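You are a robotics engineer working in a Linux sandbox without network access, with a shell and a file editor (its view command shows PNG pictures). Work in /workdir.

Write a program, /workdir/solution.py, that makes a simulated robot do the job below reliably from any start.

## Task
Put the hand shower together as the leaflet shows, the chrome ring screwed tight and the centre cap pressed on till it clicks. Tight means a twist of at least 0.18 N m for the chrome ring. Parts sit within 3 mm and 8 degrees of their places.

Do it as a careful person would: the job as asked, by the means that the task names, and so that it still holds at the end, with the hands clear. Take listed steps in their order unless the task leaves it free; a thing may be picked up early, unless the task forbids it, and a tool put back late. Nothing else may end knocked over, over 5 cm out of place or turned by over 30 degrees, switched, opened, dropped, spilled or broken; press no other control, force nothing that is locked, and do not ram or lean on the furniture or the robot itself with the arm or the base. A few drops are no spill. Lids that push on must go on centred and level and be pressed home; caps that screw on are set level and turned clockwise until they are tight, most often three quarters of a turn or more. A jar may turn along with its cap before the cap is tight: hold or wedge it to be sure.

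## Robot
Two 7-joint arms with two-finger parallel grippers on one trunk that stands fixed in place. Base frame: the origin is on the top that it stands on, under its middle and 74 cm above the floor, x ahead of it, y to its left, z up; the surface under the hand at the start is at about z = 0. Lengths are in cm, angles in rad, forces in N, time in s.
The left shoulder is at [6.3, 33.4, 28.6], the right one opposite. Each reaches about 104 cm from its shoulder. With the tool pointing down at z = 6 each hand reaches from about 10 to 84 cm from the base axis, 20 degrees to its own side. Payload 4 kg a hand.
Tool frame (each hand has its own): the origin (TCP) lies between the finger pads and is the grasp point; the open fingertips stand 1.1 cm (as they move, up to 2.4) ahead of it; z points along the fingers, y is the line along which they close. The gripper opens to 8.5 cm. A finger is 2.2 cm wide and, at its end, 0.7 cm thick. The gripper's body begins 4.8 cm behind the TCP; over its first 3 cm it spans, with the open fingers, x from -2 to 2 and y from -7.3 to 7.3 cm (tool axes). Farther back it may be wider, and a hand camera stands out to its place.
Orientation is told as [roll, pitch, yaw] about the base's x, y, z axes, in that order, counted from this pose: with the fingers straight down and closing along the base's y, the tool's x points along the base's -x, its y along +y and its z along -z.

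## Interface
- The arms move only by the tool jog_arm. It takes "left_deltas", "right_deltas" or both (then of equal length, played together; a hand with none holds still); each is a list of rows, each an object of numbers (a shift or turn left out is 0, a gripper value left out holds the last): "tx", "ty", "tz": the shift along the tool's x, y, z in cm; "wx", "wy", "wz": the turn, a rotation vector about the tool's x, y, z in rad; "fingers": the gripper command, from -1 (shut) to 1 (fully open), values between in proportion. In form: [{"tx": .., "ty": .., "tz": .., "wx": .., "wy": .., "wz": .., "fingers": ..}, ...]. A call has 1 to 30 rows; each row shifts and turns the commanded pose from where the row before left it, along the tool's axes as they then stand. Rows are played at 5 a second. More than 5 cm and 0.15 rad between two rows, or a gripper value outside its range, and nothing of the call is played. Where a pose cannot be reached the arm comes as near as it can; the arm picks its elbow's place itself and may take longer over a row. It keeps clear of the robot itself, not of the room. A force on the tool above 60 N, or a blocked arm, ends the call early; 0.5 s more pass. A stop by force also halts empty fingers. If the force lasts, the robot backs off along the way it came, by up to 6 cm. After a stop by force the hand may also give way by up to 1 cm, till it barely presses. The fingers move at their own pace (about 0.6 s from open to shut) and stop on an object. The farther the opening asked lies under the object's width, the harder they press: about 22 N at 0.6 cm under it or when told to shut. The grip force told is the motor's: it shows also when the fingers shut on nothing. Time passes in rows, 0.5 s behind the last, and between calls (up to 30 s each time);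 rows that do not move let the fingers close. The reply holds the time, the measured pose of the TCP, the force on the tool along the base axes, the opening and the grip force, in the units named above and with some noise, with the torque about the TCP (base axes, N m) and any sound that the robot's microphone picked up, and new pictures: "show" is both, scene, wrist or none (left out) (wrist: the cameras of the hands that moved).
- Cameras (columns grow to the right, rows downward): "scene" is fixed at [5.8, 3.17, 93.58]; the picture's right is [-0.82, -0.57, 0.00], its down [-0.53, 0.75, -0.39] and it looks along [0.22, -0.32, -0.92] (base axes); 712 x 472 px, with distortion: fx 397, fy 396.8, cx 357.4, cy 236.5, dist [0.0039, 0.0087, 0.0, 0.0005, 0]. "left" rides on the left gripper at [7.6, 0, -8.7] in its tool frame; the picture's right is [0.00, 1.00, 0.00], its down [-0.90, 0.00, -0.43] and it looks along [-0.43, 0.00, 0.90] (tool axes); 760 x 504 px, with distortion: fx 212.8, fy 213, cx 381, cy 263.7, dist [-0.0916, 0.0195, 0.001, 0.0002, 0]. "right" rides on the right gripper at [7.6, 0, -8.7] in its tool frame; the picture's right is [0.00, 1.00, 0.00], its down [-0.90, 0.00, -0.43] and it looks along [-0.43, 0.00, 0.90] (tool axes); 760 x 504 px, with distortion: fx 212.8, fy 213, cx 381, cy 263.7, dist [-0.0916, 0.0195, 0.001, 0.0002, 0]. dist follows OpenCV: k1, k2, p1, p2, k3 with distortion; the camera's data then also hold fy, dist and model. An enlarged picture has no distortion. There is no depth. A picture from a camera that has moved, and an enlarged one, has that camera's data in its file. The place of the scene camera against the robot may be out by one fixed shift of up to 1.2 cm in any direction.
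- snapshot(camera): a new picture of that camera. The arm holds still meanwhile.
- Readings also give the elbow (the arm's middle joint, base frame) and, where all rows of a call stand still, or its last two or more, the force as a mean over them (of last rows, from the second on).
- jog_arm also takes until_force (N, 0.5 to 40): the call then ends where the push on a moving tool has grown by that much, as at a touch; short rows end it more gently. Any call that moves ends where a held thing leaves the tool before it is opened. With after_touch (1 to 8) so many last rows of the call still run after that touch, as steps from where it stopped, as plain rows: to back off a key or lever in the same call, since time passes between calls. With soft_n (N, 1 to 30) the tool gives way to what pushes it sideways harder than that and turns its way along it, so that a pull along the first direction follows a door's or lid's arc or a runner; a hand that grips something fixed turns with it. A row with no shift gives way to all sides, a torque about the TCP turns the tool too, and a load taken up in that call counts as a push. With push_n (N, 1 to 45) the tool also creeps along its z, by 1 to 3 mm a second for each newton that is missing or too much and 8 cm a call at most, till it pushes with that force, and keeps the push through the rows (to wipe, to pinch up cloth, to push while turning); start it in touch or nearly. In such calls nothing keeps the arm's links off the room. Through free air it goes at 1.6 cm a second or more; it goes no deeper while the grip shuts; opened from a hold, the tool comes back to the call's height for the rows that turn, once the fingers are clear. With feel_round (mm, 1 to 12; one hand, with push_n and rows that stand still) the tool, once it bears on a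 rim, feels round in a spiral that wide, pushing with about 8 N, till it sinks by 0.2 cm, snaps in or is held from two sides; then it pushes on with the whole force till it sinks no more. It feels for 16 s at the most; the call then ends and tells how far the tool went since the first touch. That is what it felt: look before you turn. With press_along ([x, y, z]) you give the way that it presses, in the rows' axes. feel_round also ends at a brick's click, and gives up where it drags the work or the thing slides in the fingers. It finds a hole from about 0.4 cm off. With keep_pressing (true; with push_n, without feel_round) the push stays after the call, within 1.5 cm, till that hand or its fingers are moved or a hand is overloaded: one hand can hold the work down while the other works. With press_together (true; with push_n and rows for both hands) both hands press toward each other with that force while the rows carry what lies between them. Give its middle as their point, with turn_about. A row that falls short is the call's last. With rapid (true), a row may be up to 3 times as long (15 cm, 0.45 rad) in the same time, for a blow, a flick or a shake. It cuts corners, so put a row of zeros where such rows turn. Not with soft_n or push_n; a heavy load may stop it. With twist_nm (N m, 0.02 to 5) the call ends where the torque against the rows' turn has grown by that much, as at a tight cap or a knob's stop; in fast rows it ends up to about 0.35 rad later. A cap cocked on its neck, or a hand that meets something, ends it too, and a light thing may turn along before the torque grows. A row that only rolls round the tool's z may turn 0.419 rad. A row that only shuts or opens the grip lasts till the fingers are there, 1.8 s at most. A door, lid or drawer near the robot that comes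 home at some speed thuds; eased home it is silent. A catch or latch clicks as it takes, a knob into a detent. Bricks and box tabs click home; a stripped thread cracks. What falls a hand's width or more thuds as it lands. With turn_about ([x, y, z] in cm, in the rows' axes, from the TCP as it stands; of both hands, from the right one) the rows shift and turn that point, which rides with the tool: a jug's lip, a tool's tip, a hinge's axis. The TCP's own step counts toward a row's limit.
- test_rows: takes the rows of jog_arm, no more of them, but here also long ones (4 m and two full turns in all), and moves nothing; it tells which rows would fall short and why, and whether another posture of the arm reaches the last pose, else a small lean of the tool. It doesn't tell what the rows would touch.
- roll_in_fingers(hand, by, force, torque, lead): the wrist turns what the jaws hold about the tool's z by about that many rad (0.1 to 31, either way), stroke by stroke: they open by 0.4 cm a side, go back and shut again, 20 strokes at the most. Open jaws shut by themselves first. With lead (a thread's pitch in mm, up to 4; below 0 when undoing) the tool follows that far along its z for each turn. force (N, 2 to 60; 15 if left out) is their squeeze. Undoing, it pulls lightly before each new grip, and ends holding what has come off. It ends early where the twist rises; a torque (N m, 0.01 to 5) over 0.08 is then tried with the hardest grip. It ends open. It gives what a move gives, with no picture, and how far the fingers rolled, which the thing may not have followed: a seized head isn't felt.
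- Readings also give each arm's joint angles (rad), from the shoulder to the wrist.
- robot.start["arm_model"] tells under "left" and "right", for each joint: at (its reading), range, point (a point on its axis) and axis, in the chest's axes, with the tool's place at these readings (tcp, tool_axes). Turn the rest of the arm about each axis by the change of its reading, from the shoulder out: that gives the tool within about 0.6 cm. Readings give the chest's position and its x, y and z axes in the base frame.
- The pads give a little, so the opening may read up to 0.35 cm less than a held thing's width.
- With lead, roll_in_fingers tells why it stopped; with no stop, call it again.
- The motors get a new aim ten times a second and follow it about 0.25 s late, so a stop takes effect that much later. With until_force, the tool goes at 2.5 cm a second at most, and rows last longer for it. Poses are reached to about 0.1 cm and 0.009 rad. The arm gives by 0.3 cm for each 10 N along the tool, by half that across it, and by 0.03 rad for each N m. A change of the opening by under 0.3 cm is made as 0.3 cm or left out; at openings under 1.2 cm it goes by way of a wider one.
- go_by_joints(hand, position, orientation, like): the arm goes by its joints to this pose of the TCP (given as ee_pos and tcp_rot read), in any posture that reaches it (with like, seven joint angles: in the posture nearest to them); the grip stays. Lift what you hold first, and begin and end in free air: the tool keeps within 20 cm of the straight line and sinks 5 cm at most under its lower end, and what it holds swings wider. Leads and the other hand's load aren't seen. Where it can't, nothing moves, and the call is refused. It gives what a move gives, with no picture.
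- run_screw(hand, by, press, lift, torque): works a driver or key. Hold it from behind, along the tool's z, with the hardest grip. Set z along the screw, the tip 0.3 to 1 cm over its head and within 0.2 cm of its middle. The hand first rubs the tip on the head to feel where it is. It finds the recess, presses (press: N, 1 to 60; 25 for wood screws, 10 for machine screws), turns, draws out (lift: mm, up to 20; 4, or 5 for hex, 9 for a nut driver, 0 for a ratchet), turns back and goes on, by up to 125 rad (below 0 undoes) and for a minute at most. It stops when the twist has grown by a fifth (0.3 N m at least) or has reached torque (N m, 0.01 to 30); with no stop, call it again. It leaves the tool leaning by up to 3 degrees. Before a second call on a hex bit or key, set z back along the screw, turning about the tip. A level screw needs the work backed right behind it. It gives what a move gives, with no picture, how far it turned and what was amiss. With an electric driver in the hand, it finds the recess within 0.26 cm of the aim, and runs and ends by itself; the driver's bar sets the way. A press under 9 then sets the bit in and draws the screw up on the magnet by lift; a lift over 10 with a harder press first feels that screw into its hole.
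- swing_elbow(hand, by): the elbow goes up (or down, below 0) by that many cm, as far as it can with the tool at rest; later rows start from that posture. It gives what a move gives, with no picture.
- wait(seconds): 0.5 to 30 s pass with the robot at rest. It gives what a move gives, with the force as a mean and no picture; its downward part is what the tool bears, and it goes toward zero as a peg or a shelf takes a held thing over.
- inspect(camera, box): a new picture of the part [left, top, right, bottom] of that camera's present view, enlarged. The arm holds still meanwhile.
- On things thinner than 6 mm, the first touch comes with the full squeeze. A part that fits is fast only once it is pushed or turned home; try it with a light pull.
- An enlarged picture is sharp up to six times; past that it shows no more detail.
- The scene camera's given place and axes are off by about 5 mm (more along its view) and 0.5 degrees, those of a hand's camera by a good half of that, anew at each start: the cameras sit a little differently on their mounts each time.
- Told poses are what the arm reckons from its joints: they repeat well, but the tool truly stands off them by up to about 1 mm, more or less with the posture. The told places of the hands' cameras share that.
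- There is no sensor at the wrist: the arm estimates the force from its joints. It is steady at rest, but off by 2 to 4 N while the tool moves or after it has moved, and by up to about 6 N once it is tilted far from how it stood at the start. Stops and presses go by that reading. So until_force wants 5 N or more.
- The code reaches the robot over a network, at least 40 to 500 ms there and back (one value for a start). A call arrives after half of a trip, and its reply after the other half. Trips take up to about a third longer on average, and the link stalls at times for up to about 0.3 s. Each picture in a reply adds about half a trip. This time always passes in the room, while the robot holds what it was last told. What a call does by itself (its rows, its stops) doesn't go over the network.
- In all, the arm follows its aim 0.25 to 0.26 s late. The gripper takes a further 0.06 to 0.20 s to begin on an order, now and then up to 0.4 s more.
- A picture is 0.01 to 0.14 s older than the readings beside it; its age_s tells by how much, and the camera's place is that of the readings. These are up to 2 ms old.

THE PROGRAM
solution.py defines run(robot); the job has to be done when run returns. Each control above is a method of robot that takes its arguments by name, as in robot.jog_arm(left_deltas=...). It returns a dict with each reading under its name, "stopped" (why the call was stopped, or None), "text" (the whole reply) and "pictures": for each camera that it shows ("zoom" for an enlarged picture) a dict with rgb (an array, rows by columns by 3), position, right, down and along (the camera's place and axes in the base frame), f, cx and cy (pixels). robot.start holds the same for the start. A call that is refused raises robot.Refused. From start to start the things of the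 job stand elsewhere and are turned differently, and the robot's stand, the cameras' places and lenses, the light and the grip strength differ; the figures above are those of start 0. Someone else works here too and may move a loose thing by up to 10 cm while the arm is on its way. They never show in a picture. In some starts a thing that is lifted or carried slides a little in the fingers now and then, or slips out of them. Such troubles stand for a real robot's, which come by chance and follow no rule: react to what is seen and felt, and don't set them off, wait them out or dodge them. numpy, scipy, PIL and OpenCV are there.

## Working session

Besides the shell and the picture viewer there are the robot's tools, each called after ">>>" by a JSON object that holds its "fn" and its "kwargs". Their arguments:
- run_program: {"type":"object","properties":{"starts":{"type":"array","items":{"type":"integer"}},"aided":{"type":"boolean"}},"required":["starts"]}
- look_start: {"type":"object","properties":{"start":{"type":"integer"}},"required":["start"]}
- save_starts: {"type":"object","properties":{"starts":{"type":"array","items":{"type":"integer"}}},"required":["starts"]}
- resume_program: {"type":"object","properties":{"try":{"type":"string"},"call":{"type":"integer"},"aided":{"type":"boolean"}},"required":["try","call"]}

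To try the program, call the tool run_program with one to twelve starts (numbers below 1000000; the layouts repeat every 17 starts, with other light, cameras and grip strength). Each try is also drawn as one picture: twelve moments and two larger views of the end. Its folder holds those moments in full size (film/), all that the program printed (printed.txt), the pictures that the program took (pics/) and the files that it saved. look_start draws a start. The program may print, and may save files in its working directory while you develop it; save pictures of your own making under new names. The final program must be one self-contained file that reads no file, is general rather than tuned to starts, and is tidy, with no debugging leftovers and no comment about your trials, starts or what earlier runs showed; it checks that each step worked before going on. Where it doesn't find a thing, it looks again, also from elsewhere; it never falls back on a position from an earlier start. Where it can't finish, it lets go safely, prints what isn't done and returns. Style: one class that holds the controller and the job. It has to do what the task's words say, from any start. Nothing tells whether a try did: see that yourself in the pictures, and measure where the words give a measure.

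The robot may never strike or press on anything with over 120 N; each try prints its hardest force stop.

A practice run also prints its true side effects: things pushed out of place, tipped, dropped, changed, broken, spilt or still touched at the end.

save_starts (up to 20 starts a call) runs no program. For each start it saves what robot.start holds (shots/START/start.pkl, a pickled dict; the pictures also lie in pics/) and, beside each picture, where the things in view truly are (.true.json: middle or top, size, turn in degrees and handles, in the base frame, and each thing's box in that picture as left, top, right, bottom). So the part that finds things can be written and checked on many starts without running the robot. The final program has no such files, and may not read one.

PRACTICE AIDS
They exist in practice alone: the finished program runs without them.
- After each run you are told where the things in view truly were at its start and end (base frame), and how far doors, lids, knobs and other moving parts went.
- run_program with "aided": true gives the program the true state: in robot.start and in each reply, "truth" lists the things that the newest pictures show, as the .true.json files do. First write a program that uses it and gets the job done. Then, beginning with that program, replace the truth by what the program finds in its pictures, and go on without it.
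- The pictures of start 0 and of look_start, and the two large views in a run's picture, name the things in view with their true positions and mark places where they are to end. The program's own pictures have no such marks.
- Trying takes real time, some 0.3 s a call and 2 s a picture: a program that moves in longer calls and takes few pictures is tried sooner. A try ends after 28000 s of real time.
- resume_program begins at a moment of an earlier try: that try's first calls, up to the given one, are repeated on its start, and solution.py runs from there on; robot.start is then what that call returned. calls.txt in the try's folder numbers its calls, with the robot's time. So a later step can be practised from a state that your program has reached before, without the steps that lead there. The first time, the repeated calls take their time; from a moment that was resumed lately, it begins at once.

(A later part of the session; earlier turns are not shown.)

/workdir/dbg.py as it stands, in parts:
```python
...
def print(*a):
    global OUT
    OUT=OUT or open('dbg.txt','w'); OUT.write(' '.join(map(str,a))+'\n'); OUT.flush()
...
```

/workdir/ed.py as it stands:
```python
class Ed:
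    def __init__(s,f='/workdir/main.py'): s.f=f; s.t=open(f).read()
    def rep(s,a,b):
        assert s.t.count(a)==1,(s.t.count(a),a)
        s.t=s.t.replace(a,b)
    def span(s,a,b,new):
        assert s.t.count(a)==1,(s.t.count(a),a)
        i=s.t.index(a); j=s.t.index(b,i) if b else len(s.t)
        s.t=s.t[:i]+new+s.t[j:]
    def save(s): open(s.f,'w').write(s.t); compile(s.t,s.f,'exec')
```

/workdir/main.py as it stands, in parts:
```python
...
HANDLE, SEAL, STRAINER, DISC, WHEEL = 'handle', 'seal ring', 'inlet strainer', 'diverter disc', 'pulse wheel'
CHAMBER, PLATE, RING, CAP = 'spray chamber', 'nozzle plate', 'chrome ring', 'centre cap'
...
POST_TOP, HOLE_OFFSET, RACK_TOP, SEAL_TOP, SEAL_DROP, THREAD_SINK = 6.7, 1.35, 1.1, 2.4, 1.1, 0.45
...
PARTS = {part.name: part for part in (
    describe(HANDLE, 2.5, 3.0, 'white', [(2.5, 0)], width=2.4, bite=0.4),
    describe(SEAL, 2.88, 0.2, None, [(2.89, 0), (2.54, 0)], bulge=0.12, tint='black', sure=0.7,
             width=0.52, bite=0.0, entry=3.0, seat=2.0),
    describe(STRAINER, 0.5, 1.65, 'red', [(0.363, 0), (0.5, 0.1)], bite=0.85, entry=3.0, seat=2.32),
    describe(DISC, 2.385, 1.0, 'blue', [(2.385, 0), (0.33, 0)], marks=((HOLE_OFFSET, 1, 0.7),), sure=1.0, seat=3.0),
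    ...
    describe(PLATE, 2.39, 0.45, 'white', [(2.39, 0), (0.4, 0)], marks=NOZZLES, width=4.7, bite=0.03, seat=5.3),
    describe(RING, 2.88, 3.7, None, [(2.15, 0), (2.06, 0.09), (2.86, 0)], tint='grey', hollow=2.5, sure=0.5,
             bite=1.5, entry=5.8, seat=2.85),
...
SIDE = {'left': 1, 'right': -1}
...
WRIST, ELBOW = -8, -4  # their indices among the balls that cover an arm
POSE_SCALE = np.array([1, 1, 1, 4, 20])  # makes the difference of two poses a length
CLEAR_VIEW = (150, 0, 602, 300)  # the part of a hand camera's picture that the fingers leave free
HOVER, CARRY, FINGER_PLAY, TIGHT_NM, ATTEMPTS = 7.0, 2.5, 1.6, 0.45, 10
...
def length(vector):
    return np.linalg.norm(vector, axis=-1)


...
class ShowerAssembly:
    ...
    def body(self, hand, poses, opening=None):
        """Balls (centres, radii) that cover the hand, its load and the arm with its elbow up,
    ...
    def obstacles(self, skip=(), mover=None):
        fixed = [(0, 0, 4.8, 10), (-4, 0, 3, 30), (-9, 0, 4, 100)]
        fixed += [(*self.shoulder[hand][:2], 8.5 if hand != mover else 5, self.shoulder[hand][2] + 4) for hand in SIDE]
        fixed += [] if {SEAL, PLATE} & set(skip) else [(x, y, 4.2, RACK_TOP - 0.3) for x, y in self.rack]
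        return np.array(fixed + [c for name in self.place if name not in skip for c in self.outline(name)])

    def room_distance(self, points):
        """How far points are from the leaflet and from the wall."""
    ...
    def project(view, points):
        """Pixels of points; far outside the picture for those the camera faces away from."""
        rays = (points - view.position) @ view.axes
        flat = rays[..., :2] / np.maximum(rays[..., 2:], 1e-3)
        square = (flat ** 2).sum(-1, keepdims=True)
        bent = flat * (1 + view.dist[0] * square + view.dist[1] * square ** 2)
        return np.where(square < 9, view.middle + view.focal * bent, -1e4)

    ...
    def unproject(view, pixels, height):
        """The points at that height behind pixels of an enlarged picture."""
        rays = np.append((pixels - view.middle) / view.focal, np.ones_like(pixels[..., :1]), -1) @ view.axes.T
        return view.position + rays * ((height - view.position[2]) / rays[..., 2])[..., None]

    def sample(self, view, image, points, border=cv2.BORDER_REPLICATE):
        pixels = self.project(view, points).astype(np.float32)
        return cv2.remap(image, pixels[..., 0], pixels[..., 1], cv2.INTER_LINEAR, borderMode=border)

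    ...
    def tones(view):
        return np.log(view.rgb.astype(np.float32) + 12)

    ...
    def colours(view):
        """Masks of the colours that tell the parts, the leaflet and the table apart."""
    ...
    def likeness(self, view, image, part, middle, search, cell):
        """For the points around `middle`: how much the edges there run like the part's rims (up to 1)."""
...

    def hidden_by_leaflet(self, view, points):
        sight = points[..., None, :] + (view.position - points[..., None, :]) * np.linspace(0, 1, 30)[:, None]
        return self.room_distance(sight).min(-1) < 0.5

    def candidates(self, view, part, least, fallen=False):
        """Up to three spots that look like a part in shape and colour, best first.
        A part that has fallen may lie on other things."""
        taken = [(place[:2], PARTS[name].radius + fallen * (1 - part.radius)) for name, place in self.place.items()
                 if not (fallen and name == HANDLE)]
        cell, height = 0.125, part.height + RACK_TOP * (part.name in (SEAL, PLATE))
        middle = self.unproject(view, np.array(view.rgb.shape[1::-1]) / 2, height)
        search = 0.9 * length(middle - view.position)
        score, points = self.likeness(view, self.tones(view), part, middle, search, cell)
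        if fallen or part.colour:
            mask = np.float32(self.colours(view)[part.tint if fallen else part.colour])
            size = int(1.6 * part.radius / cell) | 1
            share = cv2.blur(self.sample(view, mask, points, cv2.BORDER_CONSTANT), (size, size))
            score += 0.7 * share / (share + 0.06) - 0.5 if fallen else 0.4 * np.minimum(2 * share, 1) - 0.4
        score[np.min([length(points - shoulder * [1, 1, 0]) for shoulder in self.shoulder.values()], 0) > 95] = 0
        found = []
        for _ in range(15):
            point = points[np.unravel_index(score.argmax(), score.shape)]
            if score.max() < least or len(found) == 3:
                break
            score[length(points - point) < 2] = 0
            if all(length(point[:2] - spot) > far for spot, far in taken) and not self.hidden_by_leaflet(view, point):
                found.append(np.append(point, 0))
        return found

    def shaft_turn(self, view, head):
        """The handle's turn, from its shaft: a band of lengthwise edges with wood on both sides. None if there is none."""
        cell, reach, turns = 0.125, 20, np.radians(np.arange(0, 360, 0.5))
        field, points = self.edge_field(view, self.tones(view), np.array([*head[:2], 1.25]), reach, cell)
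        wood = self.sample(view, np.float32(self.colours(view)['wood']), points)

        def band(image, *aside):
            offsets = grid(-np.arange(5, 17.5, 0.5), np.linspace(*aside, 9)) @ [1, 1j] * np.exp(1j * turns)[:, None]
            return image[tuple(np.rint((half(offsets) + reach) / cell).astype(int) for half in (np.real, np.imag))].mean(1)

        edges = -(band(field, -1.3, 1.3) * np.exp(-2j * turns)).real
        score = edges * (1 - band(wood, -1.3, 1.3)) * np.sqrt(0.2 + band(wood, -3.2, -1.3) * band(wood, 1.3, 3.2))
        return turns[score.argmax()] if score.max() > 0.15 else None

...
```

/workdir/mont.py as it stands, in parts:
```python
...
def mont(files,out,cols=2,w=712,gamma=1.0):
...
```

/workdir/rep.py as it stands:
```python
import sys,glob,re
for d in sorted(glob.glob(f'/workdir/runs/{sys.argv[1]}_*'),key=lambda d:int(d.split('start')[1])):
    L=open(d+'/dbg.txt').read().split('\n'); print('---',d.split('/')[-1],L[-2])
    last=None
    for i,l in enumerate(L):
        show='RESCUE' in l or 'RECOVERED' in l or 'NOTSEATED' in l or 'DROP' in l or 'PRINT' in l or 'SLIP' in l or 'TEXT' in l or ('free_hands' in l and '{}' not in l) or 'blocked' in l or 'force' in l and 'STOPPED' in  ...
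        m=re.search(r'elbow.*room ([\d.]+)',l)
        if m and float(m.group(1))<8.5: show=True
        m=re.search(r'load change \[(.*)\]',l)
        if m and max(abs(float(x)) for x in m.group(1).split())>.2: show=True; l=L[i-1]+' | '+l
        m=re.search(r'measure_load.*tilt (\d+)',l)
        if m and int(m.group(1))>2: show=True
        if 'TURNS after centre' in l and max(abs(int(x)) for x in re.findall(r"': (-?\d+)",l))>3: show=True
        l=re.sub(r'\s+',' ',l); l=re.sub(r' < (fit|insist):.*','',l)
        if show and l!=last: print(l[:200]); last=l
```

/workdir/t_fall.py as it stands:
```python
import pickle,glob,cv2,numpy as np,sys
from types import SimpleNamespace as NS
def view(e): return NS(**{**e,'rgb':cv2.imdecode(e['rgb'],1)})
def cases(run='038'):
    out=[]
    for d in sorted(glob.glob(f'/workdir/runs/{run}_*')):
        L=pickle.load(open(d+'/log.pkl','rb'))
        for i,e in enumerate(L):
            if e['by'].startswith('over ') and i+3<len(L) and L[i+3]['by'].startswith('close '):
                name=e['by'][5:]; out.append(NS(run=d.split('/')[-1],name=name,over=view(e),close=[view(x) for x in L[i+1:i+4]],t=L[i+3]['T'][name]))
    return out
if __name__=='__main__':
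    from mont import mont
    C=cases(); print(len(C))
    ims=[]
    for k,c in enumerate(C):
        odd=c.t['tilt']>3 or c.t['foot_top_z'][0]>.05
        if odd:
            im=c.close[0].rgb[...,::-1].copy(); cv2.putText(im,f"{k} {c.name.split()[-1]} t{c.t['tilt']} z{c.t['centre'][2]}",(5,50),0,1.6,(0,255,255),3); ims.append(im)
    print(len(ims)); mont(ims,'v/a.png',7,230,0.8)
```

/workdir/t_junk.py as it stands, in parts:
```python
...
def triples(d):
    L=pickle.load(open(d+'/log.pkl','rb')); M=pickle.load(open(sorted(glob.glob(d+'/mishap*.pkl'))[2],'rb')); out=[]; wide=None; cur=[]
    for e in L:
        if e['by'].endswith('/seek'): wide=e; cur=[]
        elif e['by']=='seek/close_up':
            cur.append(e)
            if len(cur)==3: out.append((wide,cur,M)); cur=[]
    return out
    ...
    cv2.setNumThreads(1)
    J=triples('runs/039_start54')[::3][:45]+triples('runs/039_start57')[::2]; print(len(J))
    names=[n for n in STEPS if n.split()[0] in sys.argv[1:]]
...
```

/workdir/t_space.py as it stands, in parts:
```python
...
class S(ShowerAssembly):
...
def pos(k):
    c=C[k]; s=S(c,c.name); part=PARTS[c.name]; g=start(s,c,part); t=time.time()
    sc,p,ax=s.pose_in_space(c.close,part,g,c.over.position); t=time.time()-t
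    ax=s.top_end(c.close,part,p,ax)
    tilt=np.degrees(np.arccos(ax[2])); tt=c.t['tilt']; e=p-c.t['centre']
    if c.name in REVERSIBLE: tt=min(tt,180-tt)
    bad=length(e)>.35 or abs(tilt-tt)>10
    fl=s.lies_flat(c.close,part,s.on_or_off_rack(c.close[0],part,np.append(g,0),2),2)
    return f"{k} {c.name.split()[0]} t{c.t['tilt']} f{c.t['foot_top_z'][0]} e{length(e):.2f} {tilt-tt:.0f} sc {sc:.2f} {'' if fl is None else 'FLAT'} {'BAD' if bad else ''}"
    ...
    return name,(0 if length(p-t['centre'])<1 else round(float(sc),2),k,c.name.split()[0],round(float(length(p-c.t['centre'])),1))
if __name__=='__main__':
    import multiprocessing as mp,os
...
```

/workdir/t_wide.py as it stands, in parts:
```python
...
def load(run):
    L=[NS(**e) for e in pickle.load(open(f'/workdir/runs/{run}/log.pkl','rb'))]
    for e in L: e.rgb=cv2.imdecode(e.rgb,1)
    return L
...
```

```bash
cd /workdir && python3 rep.py 039 | head -60 | cut -c1-190; sed -n '/=== fit spray chamber/,/=== fit nozzle/p' runs/039_start47/dbg.txt | cut -c1-200 | head -50
```

```text
--- 039_start47 [713 t1071] end; pictures 156
PRINT Mishap: the fingers missed the seal ring. grasp:1054 < take:1077 < pick_up:1083 < bring:1334
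[106 t146] seat seal ring False NOTSEATED true [80.6, -12.3, 1.3] tilt 0 foot 1.1
[115 t162] seat seal ring False NOTSEATED true [80.6, -12.3, 1.3] tilt 0 foot 1.1
[129 t184] RECOVERED seal ring [ 80.62 -12.25 1.3 0. ] true [80.6, -12.3, 1.3] tilt 0 foot 1.1
PRINT Mishap: the pulse wheel has shifted in the fingers. measure_load:1196 < put_on:1207 < bring:1335
[280 t414] seat pulse wheel False NOTSEATED true [44.2, -7.7, 0.5] tilt 0 foot 0.0
[296 t440] RECOVERED pulse wheel [44.16 -7.68 0.9 -0.24] true [44.2, -7.7, 0.5] tilt 0 foot 0.0
[323 t481] seat pulse wheel False NOTSEATED true [36.2, 18.1, 4.5] tilt 0 foot 4.0
PRINT Mishap: the pulse wheel is not on its seat. fit:1342
[331 t488] seat pulse wheel False NOTSEATED true [36.2, 18.1, 4.5] tilt 0 foot 4.0
[340 t500] RESCUE pulse wheel [36.2 18.05 4.44] tilt 2 true [36.2, 18.1, 4.5] tilt 0 foot 4.0 cost 13 right [6.49 1.01 0.15] end 0.12 [40. 0.]
[363 t546] RECOVERED pulse wheel [39.99 0.08 0.9 -0.16] true [40.0, 0.1, 0.5] tilt 0 foot 0.0
[402 t600] SLIP spray chamber [49.82 -0.62 7.55 0.48 0. ] since grip 2.6 s
PRINT Mishap: the spray chamber slipped out of the fingers. check_load:1098 < follow:207 < glide:215 < cross:402 < travel:391 < approach_head:1184 < put_on:1204 < bring:1335
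[410 t609] seat spray chamber False NOTSEATED true [53.9, -5.8, 0.7] tilt 0 foot 0.0
[422 t627] RECOVERED spray chamber [53.88 -5.77 1.3 1.22] true [53.9, -5.8, 0.7] tilt 0 foot 0.0
PRINT Mishap: the chrome ring has shifted in the fingers. measure_load:1196 < put_on:1207 < bring:1335
[508 t748] seat chrome ring False NOTSEATED true [48.1, 8.2, 1.8] tilt 0 foot 0.0
[518 t762] RECOVERED chrome ring [48.09 8.12 3.7 0. ] true [48.1, 8.2, 1.8] tilt 0 foot 0.0
[528 t780] SLIP chrome ring [48.12 8.17 5.92 0.79 0. ] since grip 1.4 s
PRINT Mishap: the chrome ring slipped out of the fingers. check_load:1098 < follow:207 < glide:215 < move:229 < lift:260 < pick_up:1090 < bring:1334
[536 t788] seat chrome ring False NOTSEATED true [48.5, 7.8, 1.8] tilt 0 foot 0.0
[547 t804] RECOVERED chrome ring [48.47 7.76 3.7 0. ] true [48.5, 7.8, 1.8] tilt 0 foot 0.0
--- 039_start49 [654 t1060] end; pictures 146
[401 t613] SLIP centre cap [76.48 -9.95 8.62 0.22 0.3 ] since grip 3.0 s
PRINT Mishap: the centre cap slipped out of the fingers. check_load:1098 < follow:207 < glide:215 < cross:402 < travel:391 < set_down:1108 < shift:1308 < bring:1330
[401 t613] free_hands {'centre cap': ([90.5, -7.4, 0.8], 90, 21.0)}
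[411 t626] seat centre cap False NOTSEATED true [90.3, -7.4, 0.8] tilt 86 foot -0.1
[420 t639] RESCUE centre cap [90.22 -7.41 0.7 ] tilt 87 true [90.3, -7.4, 0.8] tilt 86 foot -0.1 cost 1 right [2.87 0.35 0.6 ] end 0.60 [44. -8.]
PRINT Mishap: the fingers missed the centre cap. grasp:1054 < rescue:1123 < recover:1141 < bring:1325
[425 t652] free_hands {'centre cap': ([90.3, -7.4, 0.8], 88, 132.0)}
[433 t660] seat centre cap False NOTSEATED true [90.3, -7.3, 0.8] tilt 86 foot -0.1
[444 t677] RESCUE centre cap [90.22 -7.34 0.67] tilt 88 true [90.3, -7.3, 0.8] tilt 86 foot -0.1 cost 1 right [2.84 0.31 0.6 ] end 0.60 [44. -8.]
PRINT Mishap: the fingers missed the centre cap. grasp:1054 < rescue:1123 < recover:1141 < bring:1325
[449 t690] free_hands {'centre cap': ([90.3, -7.4, 0.8], 91, -54.0)}
[457 t698] seat centre cap False NOTSEATED true [90.3, -7.3, 0.8] tilt 86 foot -0.1
[467 t714] RESCUE centre cap [90.23 -7.3 0.69] tilt 88 true [90.3, -7.3, 0.8] tilt 86 foot -0.1 cost 1 right [2.85 0.32 0.6 ] end 0.60 [44. -8.]
PRINT Mishap: the fingers missed the centre cap. grasp:1054 < rescue:1123 < recover:1141 < bring:1325
[472 t726] free_hands {'centre cap': ([90.3, -7.2, 0.8], 90, -164.0)}
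[480 t735] seat centre cap False NOTSEATED true [90.3, -7.1, 0.8] tilt 86 foot -0.1
[492 t754] RESCUE centre cap [90.22 -7.15 0.75] tilt 87 true [90.3, -7.1, 0.8] tilt 86 foot -0.1 cost 1 right [2.92 0.32 0.6 ] end 0.60 [44. -8.]
PRINT Mishap: the fingers missed the centre cap. grasp:1054 < rescue:1123 < recover:1141 < bring:1325
[497 t768] free_hands {'centre cap': ([90.3, -7.1, 0.8], 89, 131.0)}
[505 t776] seat centre cap False NOTSEATED true [90.3, -7.0, 0.8] tilt 86 foot -0.1
[514 t789] RESCUE centre cap [90.26 -7.1 0.73] tilt 85 true [90.3, -7.0, 0.8] tilt 86 foot -0.1 cost 1 right [2.79 0.82 0.75] end -0.60 [44. -8.]
PRINT Mishap: the fingers missed the centre cap. grasp:1054 < rescue:1123 < recover:1141 < bring:1325
[519 t809] free_hands {'centre cap': ([90.7, -6.8, 0.8], 88, 61.0)}
[527 t817] seat centre cap False NOTSEATED true [90.6, -6.8, 0.8] tilt 86 foot -0.1
[538 t834] RESCUE centre cap [90.45 -6.84 0.72] tilt 92 true [90.6, -6.8, 0.8] tilt 86 foot -0.1 cost 2 left [ 2.78 -0.52 0.75] end -0.60 [40. 0.]
[566 t896] RESCUE centre cap [39.2 1.43 0.73] tilt 175 true [39.3, 1.4, 0.6] tilt 180 foot 0.0 cost 2 right [ 2.9 2.93 -0.6 ] end 1.40 [36. 0.]
[595 t954] RESCUE centre cap [25.02 5.47 0.61] tilt 86 true [25.0, 5.5, 0.8] tilt 86 foot -0.4 cost 1 right [ 2.8 1.25 -0.3 ] end 1.19 [36. 0.]
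[618 t1000] RECOVERED centre cap [34.1 1. 1.2 0. ] true [34.1, 1.1, 0.6] tilt 0 foot 0.0
--- 039_start54 [1950 t4497] end; pictures 566
[123 t179] SLIP seal ring [ 24.39 -14.2 13.04 1.05 0. ] since grip 5.6 s
PRINT Mishap: the seal ring slipped out of the fingers. check_load:1098 < follow:207 < glide:215 < cross:402 < travel:391 < approach_head:1184 < put_on:1204 < bring:1335
[123 t179] free_hands {'seal ring': ([33.8, -26.7, 2.9], 92, 142.0)}
[127 t183] seat seal ring False NOTSEATED true [57.6, -55.8, 2.9] tilt 90 foot -0.4
[135 t196] seat seal ring False NOTSEATED true [57.6, -55.8, 2.9] tilt 90 foot -0.4
[333 t677] RESCUE seal ring [28.15 -8.02 2.15] tilt 19 true [57.6, -55.8, 2.9] tilt 90 foot -0.4 cost 30 right [4.96 2.21 0.75] end 0.75 [40. 0.]
[392 t586] === fit spray chamber
[392 t586] take right spray chamber [0.   0.   0.96 5.5  0.  ]
[395 t591]    sight spray chamber [0.99] [ 56.44 -11.47   1.3    1.33] moved 0.01 err [-0.06 -0.07 -0.    0.  ] tilt 0
[398 t595]    lower to 2.36 got 2.39 [0.7, 1.4, 0.7] 
[400 t598]   grasp width 4.79
[400 t598]  took [-0.02  0.    1.01  5.5   0.  ] 4.79 [ 56.44 -11.47   2.26   0.54   0.  ] [0.6, 2.4, 2.3]
   [402] STOPPED stopped in row 5 (right hand): the held thing left the tool; the commanded pose is now the measured one
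[402 t600] SLIP spray chamber [49.82 -0.62  7.55  0.48  0.  ] since grip 2.6 s
PRINT Mishap: the spray chamber slipped out of the fingers. check_load:1098 < follow:207 < glide:215 < cross:402 < travel:391 < approach_head:1184 < put_on:1204 < bring:1335 < fit:1340 < insist:1369
[402 t600] free_hands {}
[406 t604] === fit spray chamber
[410 t609]    lies_flat spray chamber [0.94, 0.4] None [36.21 18.05  5.3   1.11] 
[410 t609]    lies_flat spray chamber [0.92] None [36.21 18.05  5.3   1.11] 
[410 t609]   seat spray chamber False NOTSEATED true [53.9, -5.8, 0.7] tilt 0 foot 0.0
[412 t614]  overlook [49.82 -0.62  7.55  0.48  0.  ] right [46.18 -2.75 29.51  0.52  0.  ]
[414 t616]  overlook [53.87 -5.68  2.5 ] right [48.21  4.2  13.51  0.    0.  ]
[417 t620]      straighten right 6.4 -> 0.7 q3 0.48 -> -0.01 dt 2.2 calls 1 [0. 0. 0.]
[417 t620]  overlook [53.87 -5.68  2.5 ] right [ 43.92 -11.48  13.5   -0.53   0.  ]
[420 t626]      straighten right 6.6 -> 1.1 q3 -0.37 -> -0.03 dt 1.7 calls 1 [0. 0. 0.]
[421 t627]  overlook [53.87 -5.68  2.5 ] right [ 59.63 -15.54  13.51   1.05   0.  ]
[422 t627]   POSE spray chamber 0.93 [53.88 -5.78  0.67] [0.   0.01 1.  ] guess [53.87 -5.68  1.3 ] true [53.9, -5.8, 0.7] tilt 0 foot 0.0
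[422 t627]    top_end spray chamber [0.99, 0.13] [ 0.   -0.04  0.65  1.22] moved 0.04 err [-53.9    5.76  -0.65   0.  ] tilt 0
[422 t627]    lies_flat spray chamber [0.98, 0.11] [53.9  -5.76  1.3   1.22] moved 0.03 err [-0.    0.04  0.    0.  ] tilt 0
[422 t627]    lies_flat spray chamber [0.99, 0.08] [53.86 -5.76  1.3   1.22] moved 0.02 err [-0.04  0.04  0.    0.  ] tilt 0
[422 t627]    lies_flat spray chamber [0.99, 0.13] [53.87 -5.8   1.3   1.22] moved 0.03 err [-0.03 -0.    0.    0.  ] tilt 0
[422 t627] RECOVERED spray chamber [53.88 -5.77  1.3   1.22] true [53.9, -5.8, 0.7] tilt 0 foot 0.0
[422 t627] take right spray chamber [0.   0.   0.96 6.02 0.  ]
[425 t634]    sight spray chamber [0.98] [53.87 -5.78  1.3   1.22] moved 0.01 err [-0.03  0.02  0.    0.  ] tilt 0
[428 t638]    lower to 2.36 got 2.37 [-1.8, 0.9, 2.1] 
[430 t640]   grasp width 4.79
[430 t640]  took [0.04 0.   0.97 6.02 0.  ] 4.79 [53.87 -5.78  2.26  0.96  0.  ] [-0.2, 0.4, 0.9]
[434 t646]    locate_head handle [0.95, 1.0] [36.12 18.02  4.    1.11] moved 0.10 err [-0.01 -0.11  1.   -0.41] tilt 0
[436 t648]    measure_load spray chamber [0.88] [36.   17.88  8.56 -5.18] moved 0.01 err [-0.   -0.02 -0.04  0.  ] tilt 0
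[436 t648]  load change [ 0.03 -0.01 -0.02  0.02  0.  ]
[442 t659]    lower to 5.85 got 6.29 [-0.1, 1.4, 0.2] TOUCH
[449 t666]    lies_flat spray chamber [0.87, 0.14] [36.12 18.05  5.3   1.12] moved 0.03 err [-0.08 -0.05  0.    0.  ] tilt 0
[449 t666]    lies_flat spray chamber [0.98, 0.15] [36.11 18.05  5.3   1.12] moved 0.03 err [-0.09 -0.05  0.    0.  ] tilt 0
[449 t666]   seat spray chamber True  true [36.2, 18.1, 4.7] tilt 0 foot 4.0
[449 t666] TURNS after spray chamber handle -116.0 {'disc': 0, 'chamber': 0} z 4.7 tilt 0
[449 t666] === fit nozzle plate
```

```bash
cd /workdir && cat exp035.py | head -40; ls runs/039_start54 | head -30; sed -n 1,3p runs/039_start54/calls.txt; sed -n 120,137p runs/039_start54/calls.txt | cut -c1-120
```

```text
import sys; sys.path.insert(0,'/workdir')
from dbg import *
def tip(s,name,leans):
    part=PARTS[name]; goals=s.free_places(name,8); goals[:,2]=part.radius*np.sin(leans[1]-leans[0])+.1
    cost,hand,grip,goal=s.plan(name,goals,tip=leans); s.say('tip',name,cost,hand,grip,goal)
    s.pick_up(hand,name,grip); s.held[hand].grip[4]=leans[1]; s.set_down(hand,goal)
    for d in (38,22):
        h=s.overlook(goal,d); t=s.tr(name)[1]; s.close_up(h,np.array(t['centre']),part.radius+2); s.log[-1]['by']='look'
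    s.say('RESULT',name,t); s.place[name]=np.array([*t['centre'][:2],part.height,0])
def exp(s):
    s.survey()
    for h in SIDE: s.calibrate(h)
    for name,leans in ((CHAMBER,(-.65,1.45)),(PLATE,(-.6,1.4)),(RING,(-.85,1.45)),(WHEEL,(-.65,1.45)),(STRAINER,(-.45,1.12)),(CAP,(-.45,1.12))):
        try: tip(s,name,leans)
        except RuntimeError as e: main.print(e); s.free_hands()
def run(robot): go(robot,exp)
calls.txt
dbg.txt
elb.pkl
film
film.png
log.pkl
mishap1.pkl
mishap10.pkl
mishap11.pkl
mishap2.pkl
mishap3.pkl
mishap4.pkl
mishap5.pkl
mishap6.pkl
mishap7.pkl
mishap8.pkl
mishap9.pkl
pics
printed.txt
solution.py
1 1.9 s swing_elbow
2 3.9 s go_by_joints
3 5.2 s swing_elbow
120 173.8 s jog_arm
121 174.8 s jog_arm
122 177.9 s jog_arm
123 179.4 s jog_arm
124 180.4 s jog_arm
125 181.5 s jog_arm
126 182.6 s jog_arm
127 182.7 s inspect
128 184.9 s jog_arm
129 186.1 s jog_arm
130 189.3 s jog_arm
131 190.3 s jog_arm
132 193.2 s jog_arm
133 194.4 s jog_arm
134 195.7 s jog_arm
135 195.8 s inspect
136 199.2 s jog_arm
137 200.1 s jog_arm
```

```bash
cd /workdir && cat > t_c2.py <<'EOF'
from t_space import *
from t_fall import view
import glob,inspect,textwrap
from types import SimpleNamespace as NS
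src=textwrap.dedent(inspect.getsource(ShowerAssembly.candidates)).replace("        score[length(points - point) < 2] = 0","        sc=score.max(); score[length(points - point) < 2] = 0").replace("found.append(np.append(point, 0))","found.append(np.append(point, sc))").replace("len(found) == 3","len(found) == 6")
exec(src,vars(main)); S.cand=main.candidates
def run(s,v,name,t):
    s.shoulder={'l':np.array([6.3,33.4,28.6]),'r':np.array([6.3,-33.4,28.6])}
    F=s.cand(v,PARTS[name],0.05,True); g=s.unproject(v,s.project(v,np.array(t['centre'],float)),F[0][2]) if F else 0
    return ' '.join(('*' if length((f[:3]-g)[:2])<PARTS[name].radius+1.2 else '')+'%.2f'%f[3] for f in F)
if __name__=='__main__':
    C=cases()
    for k in sorted(range(len(C)),key=lambda k:C[k].name):
        c=C[k]; print(k,c.name.split()[0],'t',c.t['tilt'],'z',c.t['centre'][2],'|',run(S(c,c.name),c.over,c.name,c.t))
    for d,name in (('runs/039_start54',SEAL),('runs/039_start57',RING)):
        L=pickle.load(open(d+'/log.pkl','rb')); M=pickle.load(open(sorted(glob.glob(d+'/mishap*.pkl'))[2],'rb'))
        W=[e for e in L if e['by'].endswith('/seek')][:9]
        for e in W:
            s=S(NS(over=NS(known=M['place'],room=(M['leaflet'],M['wall']))),name); t=e['T'][name]
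            print(d,e['position'].round(),t['centre'],t['at']==e['n'],run(s,view(e),name,t))
EOF
python3 t_c2.py
```

```text
2 centre t 86 z 0.8 | 0.75 *0.72 0.57 0.53 0.51 0.46
19 centre t 0 z 3.6 | *0.85 0.32 0.26 0.19 0.17 0.12
26 centre t 0 z 0.6 | *0.85 0.53 0.51 0.38 0.36 0.32
37 centre t 180 z 0.6 | *1.06 0.56 0.55 0.55 0.55 0.53
47 centre t 180 z 0.6 | *0.94 0.50 0.47 0.40 0.36 0.36
8 chrome t 11 z 2.5 | *1.10 0.72 0.37 0.36 0.35 *0.34
20 chrome t 0 z 1.8 | *1.11 0.44 0.41 0.38 0.37 0.34
25 chrome t 27 z 2.9 | *0.93 0.76 0.69 0.64 0.48 0.48
35 chrome t 174 z 2.1 | *0.86 0.61 0.61 0.47 0.47 0.41
48 chrome t 0 z 1.8 | *1.12 0.76 0.61 0.49 0.47 0.46
3 diverter t 0 z 1.6 | *1.12 0.46 *0.30 *0.24 *0.24 *0.21
9 diverter t 0 z 0.5 | *1.13 0.47 0.36 *0.27 *0.24 0.22
22 diverter t 0 z 0.5 | *1.13 0.41 *0.28 *0.26 0.19 *0.18
31 diverter t 180 z 0.5 | *1.14 *0.24 *0.24 *0.22 *0.15 *0.15
38 diverter t 180 z 0.5 | *1.13 0.47 *0.28 *0.26 *0.20 *0.20
50 diverter t 7 z 0.8 | *1.12 0.48 0.47 0.40 *0.29 *0.28
4 inlet t 90 z 0.5 | 0.81 *0.53 0.46 0.17 0.09 0.09
10 inlet t 0 z 3.8 | 0.47 0.43 0.40 *0.30 0.19 0.13
27 inlet t 90 z 0.5 | *0.61 0.51 0.43 0.35 0.24 0.17
32 inlet t 90 z 0.5 | *0.61 0.46 0.45 0.08
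36 inlet t 90 z 0.5 | *0.64 0.17 0.14 0.13 0.13
46 inlet t 90 z 0.5 | *0.66 0.60 0.44 0.43 0.13 0.12
6 nozzle t 0 z 0.3 | *1.14 0.84 0.41 0.39
13 nozzle t 60 z 5.2 | *0.65 0.49 *0.41 0.40 0.39
15 nozzle t 6 z 0.5 | *1.13 0.62 0.46 0.44 0.40 0.39
18 nozzle t 0 z 0.3 | *1.11 0.74
30 nozzle t 6 z 0.5 | *1.13 0.76 0.48 0.42 0.41 0.40
34 nozzle t 0 z 0.3 | *1.13 0.70 0.42 0.42 *0.33 0.29
44 nozzle t 18 z 1.0 | *1.13 0.97 0.48
11 pulse t 0 z 0.5 | *0.64
16 pulse t 90 z 1.4 | *0.34 *0.33 *0.23 0.17 *0.13 *0.13
23 pulse t 0 z 0.5 | *0.68
28 pulse t 0 z 0.5 | *0.65 0.19 0.15
39 pulse t 21 z 1.3 | *0.61 0.31 *0.27 0.25 0.25 0.24
45 pulse t 0 z 0.5 | *0.67 0.14 0.11 0.10
0 seal t 41 z 2.0 | *0.80 0.77 0.70 0.27 0.24 0.22
5 seal t 12 z 0.8 | *0.53 0.42 0.34 0.29 0.28 0.27
12 seal t 46 z 2.2 | 0.95 0.63 0.51 *0.45 0.39 0.23
14 seal t 35 z 1.8 | 0.87 0.83 *0.79 0.64 0.27 0.26
17 seal t 0 z 0.2 | 0.45 0.44 *0.38 0.37 0.15 0.07
24 seal t 19 z 1.5 | 0.80 *0.78 0.53 0.51 0.50 0.46
29 seal t 44 z 2.4 | *0.76 0.54 *0.53 0.42 0.37 0.33
33 seal t 52 z 2.5 | *0.72 0.66 0.56 0.40 0.27 0.26
41 seal t 43 z 2.1 | *0.84 *0.57 0.26 0.26 0.23 *0.23
43 seal t 20 z 1.2 | *0.77 0.67 0.53 0.50 0.48 0.45
1 spray t 180 z 0.7 | *1.08 0.47 0.28 *0.25 *0.20 *0.13
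7 spray t 180 z 0.7 | *1.11 0.48 0.24 *0.19 *0.19 *0.11
21 spray t 0 z 1.8 | *1.08 *0.49 *0.34 *0.33 0.28 *0.28
40 spray t 180 z 0.7 | *1.13 0.50 0.22 *0.21 *0.17
42 spray t 53 z 5.3 | *0.62 *0.51 *0.37 *0.20 *0.19 *0.17
49 spray t 0 z 0.7 | *1.14 0.48 *0.37 *0.30 0.25 *0.24
runs/039_start54 [ 28. -14.  39.] [57.6, -55.8, 2.9] True 0.71 0.35 0.34 0.32 0.31 0.29
runs/039_start54 [46. -3. 38.] [57.6, -55.8, 2.9] True 0.48 0.28 0.26
runs/039_start54 [22.  3. 39.] [57.6, -55.8, 2.9] True 0.56 0.53 0.47 0.37 0.36 0.36
runs/039_start54 [ 28. -52.  37.] [57.6, -55.8, 2.9] True 0.91 0.70 0.37 0.33 0.32 *0.28
runs/039_start54 [32. 33. 37.] [57.6, -55.8, 2.9] True 0.81 0.29 0.27 0.27 0.24 0.23
runs/039_start54 [ 58. -31.  38.] [57.6, -55.8, 2.9] True 0.39 0.36 0.33 0.31 0.27 0.26
runs/039_start54 [ 31. -10.  38.] [57.6, -55.8, 2.9] True 0.67 0.38 0.35 0.29 0.29 0.25
runs/039_start54 [49. -0. 39.] [57.6, -55.8, 2.9] True 1.00 0.61 0.51 0.36 0.31 0.25
runs/039_start54 [22.  3. 38.] [57.6, -55.8, 2.9] True 0.54 0.46 0.45 0.40 0.37 0.35
runs/039_start57 [ 40. -15.  38.] [40.4, -11.7, 4.6] True *0.77 0.44 0.39 *0.39 *0.33 0.31
runs/039_start57 [30. 13. 37.] [40.4, -11.7, 4.6] True *0.78 0.51 0.50 0.45 0.44 0.40
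runs/039_start57 [42. -0. 38.] [40.4, -11.7, 4.6] True *0.75 0.51 0.45 0.43 *0.42 0.42
runs/039_start57 [22.  3. 38.] [40.4, -11.7, 4.6] True *0.75 0.54 0.49 *0.44 0.41 0.38
runs/039_start57 [25. 12. 38.] [40.4, -11.7, 4.6] True *0.80 *0.47 0.46 0.46 0.44 0.41
runs/039_start57 [49.  2. 38.] [40.4, -11.7, 4.6] True *0.67 0.55 *0.54 0.45 0.44 0.43
runs/039_start57 [22. -3. 38.] [40.4, -11.7, 4.6] True *0.55 0.50 *0.48 0.48 0.47 0.43
runs/039_start57 [68. -4. 37.] [40.4, -11.7, 4.6] True 0.42 0.42 0.41 0.40 0.38
runs/039_start57 [ 28. -52.  37.] [40.4, -11.7, 4.6] True 0.43 0.38 0.36 0.35 0.35 0.35
```

```bash
cd /workdir && cat > t_tmp.py <<'EOF'
from t_c2 import *
from mont import mont
d='runs/039_start54'; name=SEAL
L=pickle.load(open(d+'/log.pkl','rb')); M=pickle.load(open(sorted(glob.glob(d+'/mishap*.pkl'))[2],'rb'))
W=[e for e in L if e['by'].endswith('/seek')][:6]; ims=[]
for e in W:
    s=S(NS(over=NS(known=M['place'],room=(M['leaflet'],M['wall']))),name); t=e['T'][name]; v=view(e)
    s.shoulder={'l':np.array([6.3,33.4,28.6]),'r':np.array([6.3,-33.4,28.6])}
    im=v.rgb[...,::-1].copy()
    m=s.colours(v)['black']; im[m]=im[m]*0.5+np.array([128,0,0])
    for f in s.cand(v,PARTS[name],.05,True):
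        p=s.project(v,f[:3]).astype(int); cv2.circle(im,tuple(p),25,(0,255,255),2); cv2.putText(im,'%.2f'%f[3],tuple(p+[20,0]),0,1,(0,255,255),2)
    p=s.project(v,np.array(t['centre'],float)).astype(int); cv2.circle(im,tuple(p),50,(0,0,255),2); ims.append(im)
print(ims[0].shape)
mont(ims,'v/a.png',3,620,0.66)
EOF
cat mont.py; python3 t_tmp.py
```

```text
import cv2,numpy as np,sys,glob,os
def mont(files,out,cols=2,w=712,gamma=1.0):
    ims=[]
    for x in files:
        im=cv2.imread(x) if isinstance(x,str) else x
        h=int(w*2/3)
        s=min(w/im.shape[1],h/im.shape[0])
        im=cv2.resize(im,None,fx=s,fy=s,interpolation=cv2.INTER_AREA if s<1 else cv2.INTER_CUBIC)
        c=np.zeros((h,w,3),np.uint8); c[:min(h,im.shape[0]),:min(w,im.shape[1])]=im[:h,:w]
        if gamma!=1: c=(255*(c/255.)**gamma).astype(np.uint8)
        if isinstance(x,str): cv2.putText(c,os.path.basename(x)[:-4],(4,16),0,0.55,(0,255,255),1)
        ims.append(c)
    while len(ims)%cols: ims.append(ims[0]*0)
    cv2.imwrite(out,np.vstack([np.hstack(ims[i:i+cols]) for i in range(0,len(ims),cols)]))
if __name__=='__main__':
    cols=int(sys.argv[1]); w=int(sys.argv[2]); g=float(sys.argv[3])
    mont(sys.argv[4:],'/workdir/v/a.png',cols,w,g)
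(505, 760, 3)
```

View /workdir/v/a.png

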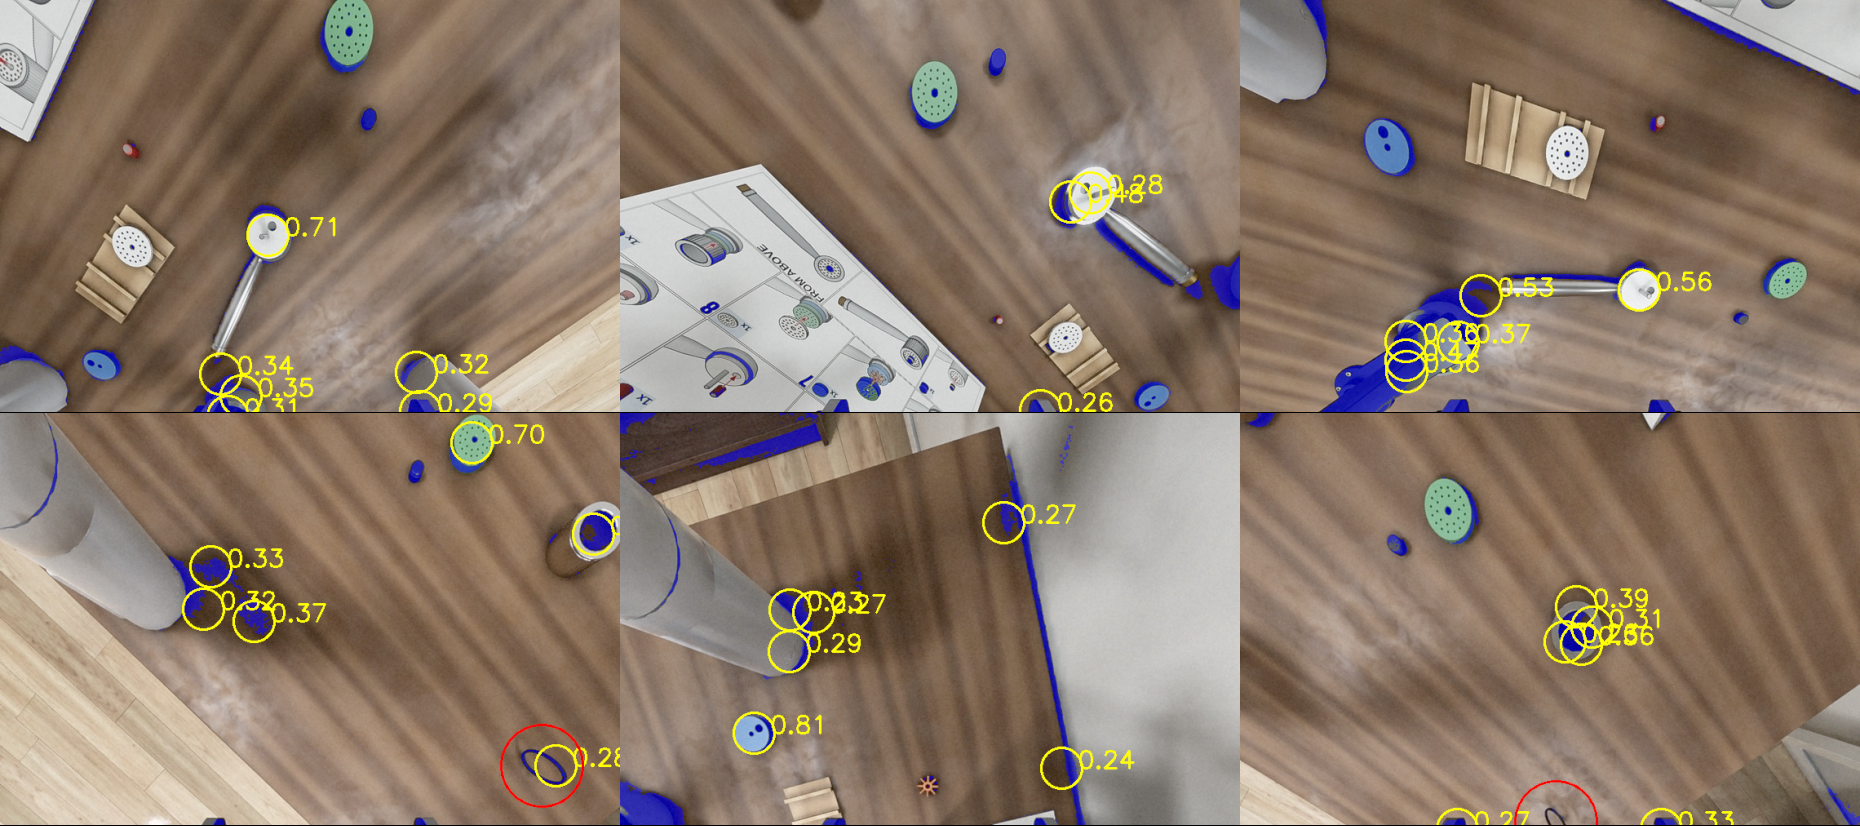

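```bash
cd /workdir && diff -q main.py main_v5.py; cat > e2.py <<'EOF'
from ed import Ed
e=Ed()
e.rep("CLEAR_VIEW = (150, 0, 602, 300)","CLEAR_VIEW = (162, 0, 598, 289)")
e.rep("tint='black', sure=0.7,","tint='black', sure=0.75,")
e.rep("hollow=2.5, sure=0.5,","hollow=2.5, sure=0.66,")
e.span("    def hidden_by_leaflet(","    def shaft_turn(",'''    def hidden(self, view, point):
        """Whether the leaflet, the wall or the robot itself is in the way of the view."""
        sight = np.linspace(point, view.position, 30)[:, None]
        trunk = self.obstacles(self.place)[:5]
        arms = np.vstack([self.body(hand, self.aim[hand][None])[0][0, WRIST + 1:] for hand in SIDE])
        return (self.room_distance(sight).min() < 0.5 or length(sight - arms).min() < 6
                or np.any((length(sight[..., :2] - trunk[:, :2]) < trunk[:, 2] + 1) & (sight[..., 2] < trunk[:, 3])))

    def candidates(self, view, part, least, fallen=False):
        """A few spots that look like a part in shape and colour, best first.
        A part that has fallen may lie on other things."""
        cell, height = 0.125, part.height + RACK_TOP * (part.name in (SEAL, PLATE))
        middle = self.unproject(view, np.array(view.rgb.shape[1::-1]) / 2, height)
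        search = 0.9 * length(middle - view.position)
        score, points = self.likeness(view, self.tones(view), part, middle, search, cell)
        if fallen or part.colour:
            mask = np.float32(self.colours(view)[part.tint if fallen else part.colour])
            size = int(1.6 * part.radius / cell) | 1
            share = cv2.blur(self.sample(view, mask, points, cv2.BORDER_CONSTANT), (size, size))
            score += 0.7 * share / (share + 0.06) - 0.5 if fallen else 0.4 * np.minimum(2 * share, 1) - 0.4
        score[np.min([length(points - shoulder * [1, 1, 0]) for shoulder in self.shoulder.values()], 0) > 95] = 0
        for name, place in self.place.items():
            spot = view.position + (place[:3] - view.position) * (view.position[2] - height) / (view.position - place[:3])[2]
            if not fallen or name != HANDLE and part.radius > PARTS[name].radius - 1:
                score[length(points - spot) < (1.5 if fallen else PARTS[name].radius)] = 0
        found = []
        for _ in range(25):
            point = points[np.unravel_index(score.argmax(), score.shape)]
            if score.max() < least or len(found) == 3 + fallen:
                break
            score[length(points - point) < 2 + fallen * part.radius / 2] = 0
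            if not self.hidden(view, point):
                found.append(np.append(point, 0))
        return found

''')
e.save()
EOF
python3 e2.py; cat > t_c2.py <<'EOF'
from t_space import *
from t_fall import view
import glob,inspect,textwrap
from types import SimpleNamespace as NS
src=textwrap.dedent(inspect.getsource(ShowerAssembly.candidates)).replace("        score[length(points - point) <","        sc=score.max(); score[length(points - point) <").replace("found.append(np.append(point, 0))","found.append(np.append(point, sc))")
exec(src,vars(main)); S.cand=main.candidates
def prep(s,v,d):
    s.shoulder={'left':np.array([6.3,33.4,28.6]),'right':np.array([6.3,-33.4,28.6])}; s.rack=[]
    E=pickle.load(open(d+'/elb.pkl','rb'))
    s.aim={h:[e[2] for e in E if e[0]==h and e[1]<=v.n][-1] for h in SIDE}; s.held=dict.fromkeys(SIDE); s.state={'left_width':8,'right_width':8}
def run(s,v,name,t,d):
    prep(s,v,d)
    F=s.cand(v,PARTS[name],0.05,True); g=s.unproject(v,s.project(v,np.array(t['centre'],float)),F[0][2]) if F else 0
    return ' '.join(('*' if length((f[:3]-g)[:2])<PARTS[name].radius+1.2 else '')+'%.2f'%f[3] for f in F)
if __name__=='__main__':
    C=cases()
    for k in sorted(range(len(C)),key=lambda k:C[k].name):
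        c=C[k]; r=run(S(c,c.name),c.over,c.name,c.t,'runs/'+c.run)
        if r[0]!='*' or float(r[1:5])<.5: print(k,c.name.split()[0],'t',c.t['tilt'],'z',c.t['centre'][2],'|',r)
    for d,name in (('runs/039_start54',SEAL),('runs/039_start57',RING)):
        L=pickle.load(open(d+'/log.pkl','rb')); M=pickle.load(open(sorted(glob.glob(d+'/mishap*.pkl'))[2],'rb'))
        W=[e for e in L if e['by'].endswith('/seek')][:9]
        for e in W:
            s=S(NS(over=NS(known=M['place'],room=(M['leaflet'],M['wall']))),name); t=e['T'][name]
            print(d,e['position'].round(),t['centre'],t['at']==e['n'],run(s,view(e),name,t,d))
EOF
python3 t_c2.py
```

```text
2 centre t 86 z 0.8 | 0.96 0.75 *0.72 0.57
19 centre t 0 z 3.6 | 0.98 *0.85 0.32 0.26
47 centre t 180 z 0.6 | 0.95 *0.94 0.50 0.49
4 inlet t 90 z 0.5 | 0.81 0.55 *0.53 0.46
10 inlet t 0 z 3.8 | 0.47 0.43 0.40 *0.30
36 inlet t 90 z 0.5 | 0.64 *0.64 0.47 0.46
16 pulse t 90 z 1.4 | *0.34 *0.23 0.17
5 seal t 12 z 0.8 | 0.62 *0.53 0.42 0.30
12 seal t 46 z 2.2 | 0.64 0.63 *0.45 0.25
17 seal t 0 z 0.2 | 0.45 0.39 *0.38 0.28
33 seal t 52 z 2.5 | 0.90 *0.72 0.56 0.37
runs/039_start54 [ 28. -14.  39.] [57.6, -55.8, 2.9] True 0.71 0.40 0.34 0.24
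runs/039_start54 [46. -3. 38.] [57.6, -55.8, 2.9] True 0.48 0.32 0.26 0.19
runs/039_start54 [22.  3. 39.] [57.6, -55.8, 2.9] True 0.56 0.54 0.53 0.30
runs/039_start54 [ 28. -52.  37.] [57.6, -55.8, 2.9] True 0.74 0.55 0.37 *0.28
runs/039_start54 [32. 33. 37.] [57.6, -55.8, 2.9] True 0.29 0.27 0.24 0.22
runs/039_start54 [ 58. -31.  38.] [57.6, -55.8, 2.9] True 0.70 0.39 0.33 0.27
runs/039_start54 [ 31. -10.  38.] [57.6, -55.8, 2.9] True 0.67 0.38 0.29 0.21
runs/039_start54 [49. -0. 39.] [57.6, -55.8, 2.9] True 0.61 0.51 0.43 0.38
runs/039_start54 [22.  3. 38.] [57.6, -55.8, 2.9] True 0.54 0.53 0.46 0.31
runs/039_start57 [ 40. -15.  38.] [40.4, -11.7, 4.6] True *0.77 0.39 0.31 0.21
runs/039_start57 [30. 13. 37.] [40.4, -11.7, 4.6] True *0.78 0.44 *0.38 0.33
runs/039_start57 [42. -0. 38.] [40.4, -11.7, 4.6] True *0.75 0.51 0.45 0.43
runs/039_start57 [22.  3. 38.] [40.4, -11.7, 4.6] True *0.75 *0.44 0.28 0.27
runs/039_start57 [25. 12. 38.] [40.4, -11.7, 4.6] True *0.80 0.44 *0.40 0.34
runs/039_start57 [49.  2. 38.] [40.4, -11.7, 4.6] True *0.67 0.55 0.45 0.44
runs/039_start57 [22. -3. 38.] [40.4, -11.7, 4.6] True *0.55 0.48 0.47 0.43
runs/039_start57 [68. -4. 37.] [40.4, -11.7, 4.6] True 0.42 0.42 0.41 0.38
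runs/039_start57 [ 28. -52.  37.] [40.4, -11.7, 4.6] True 0.38 0.36 0.35 0.31
```

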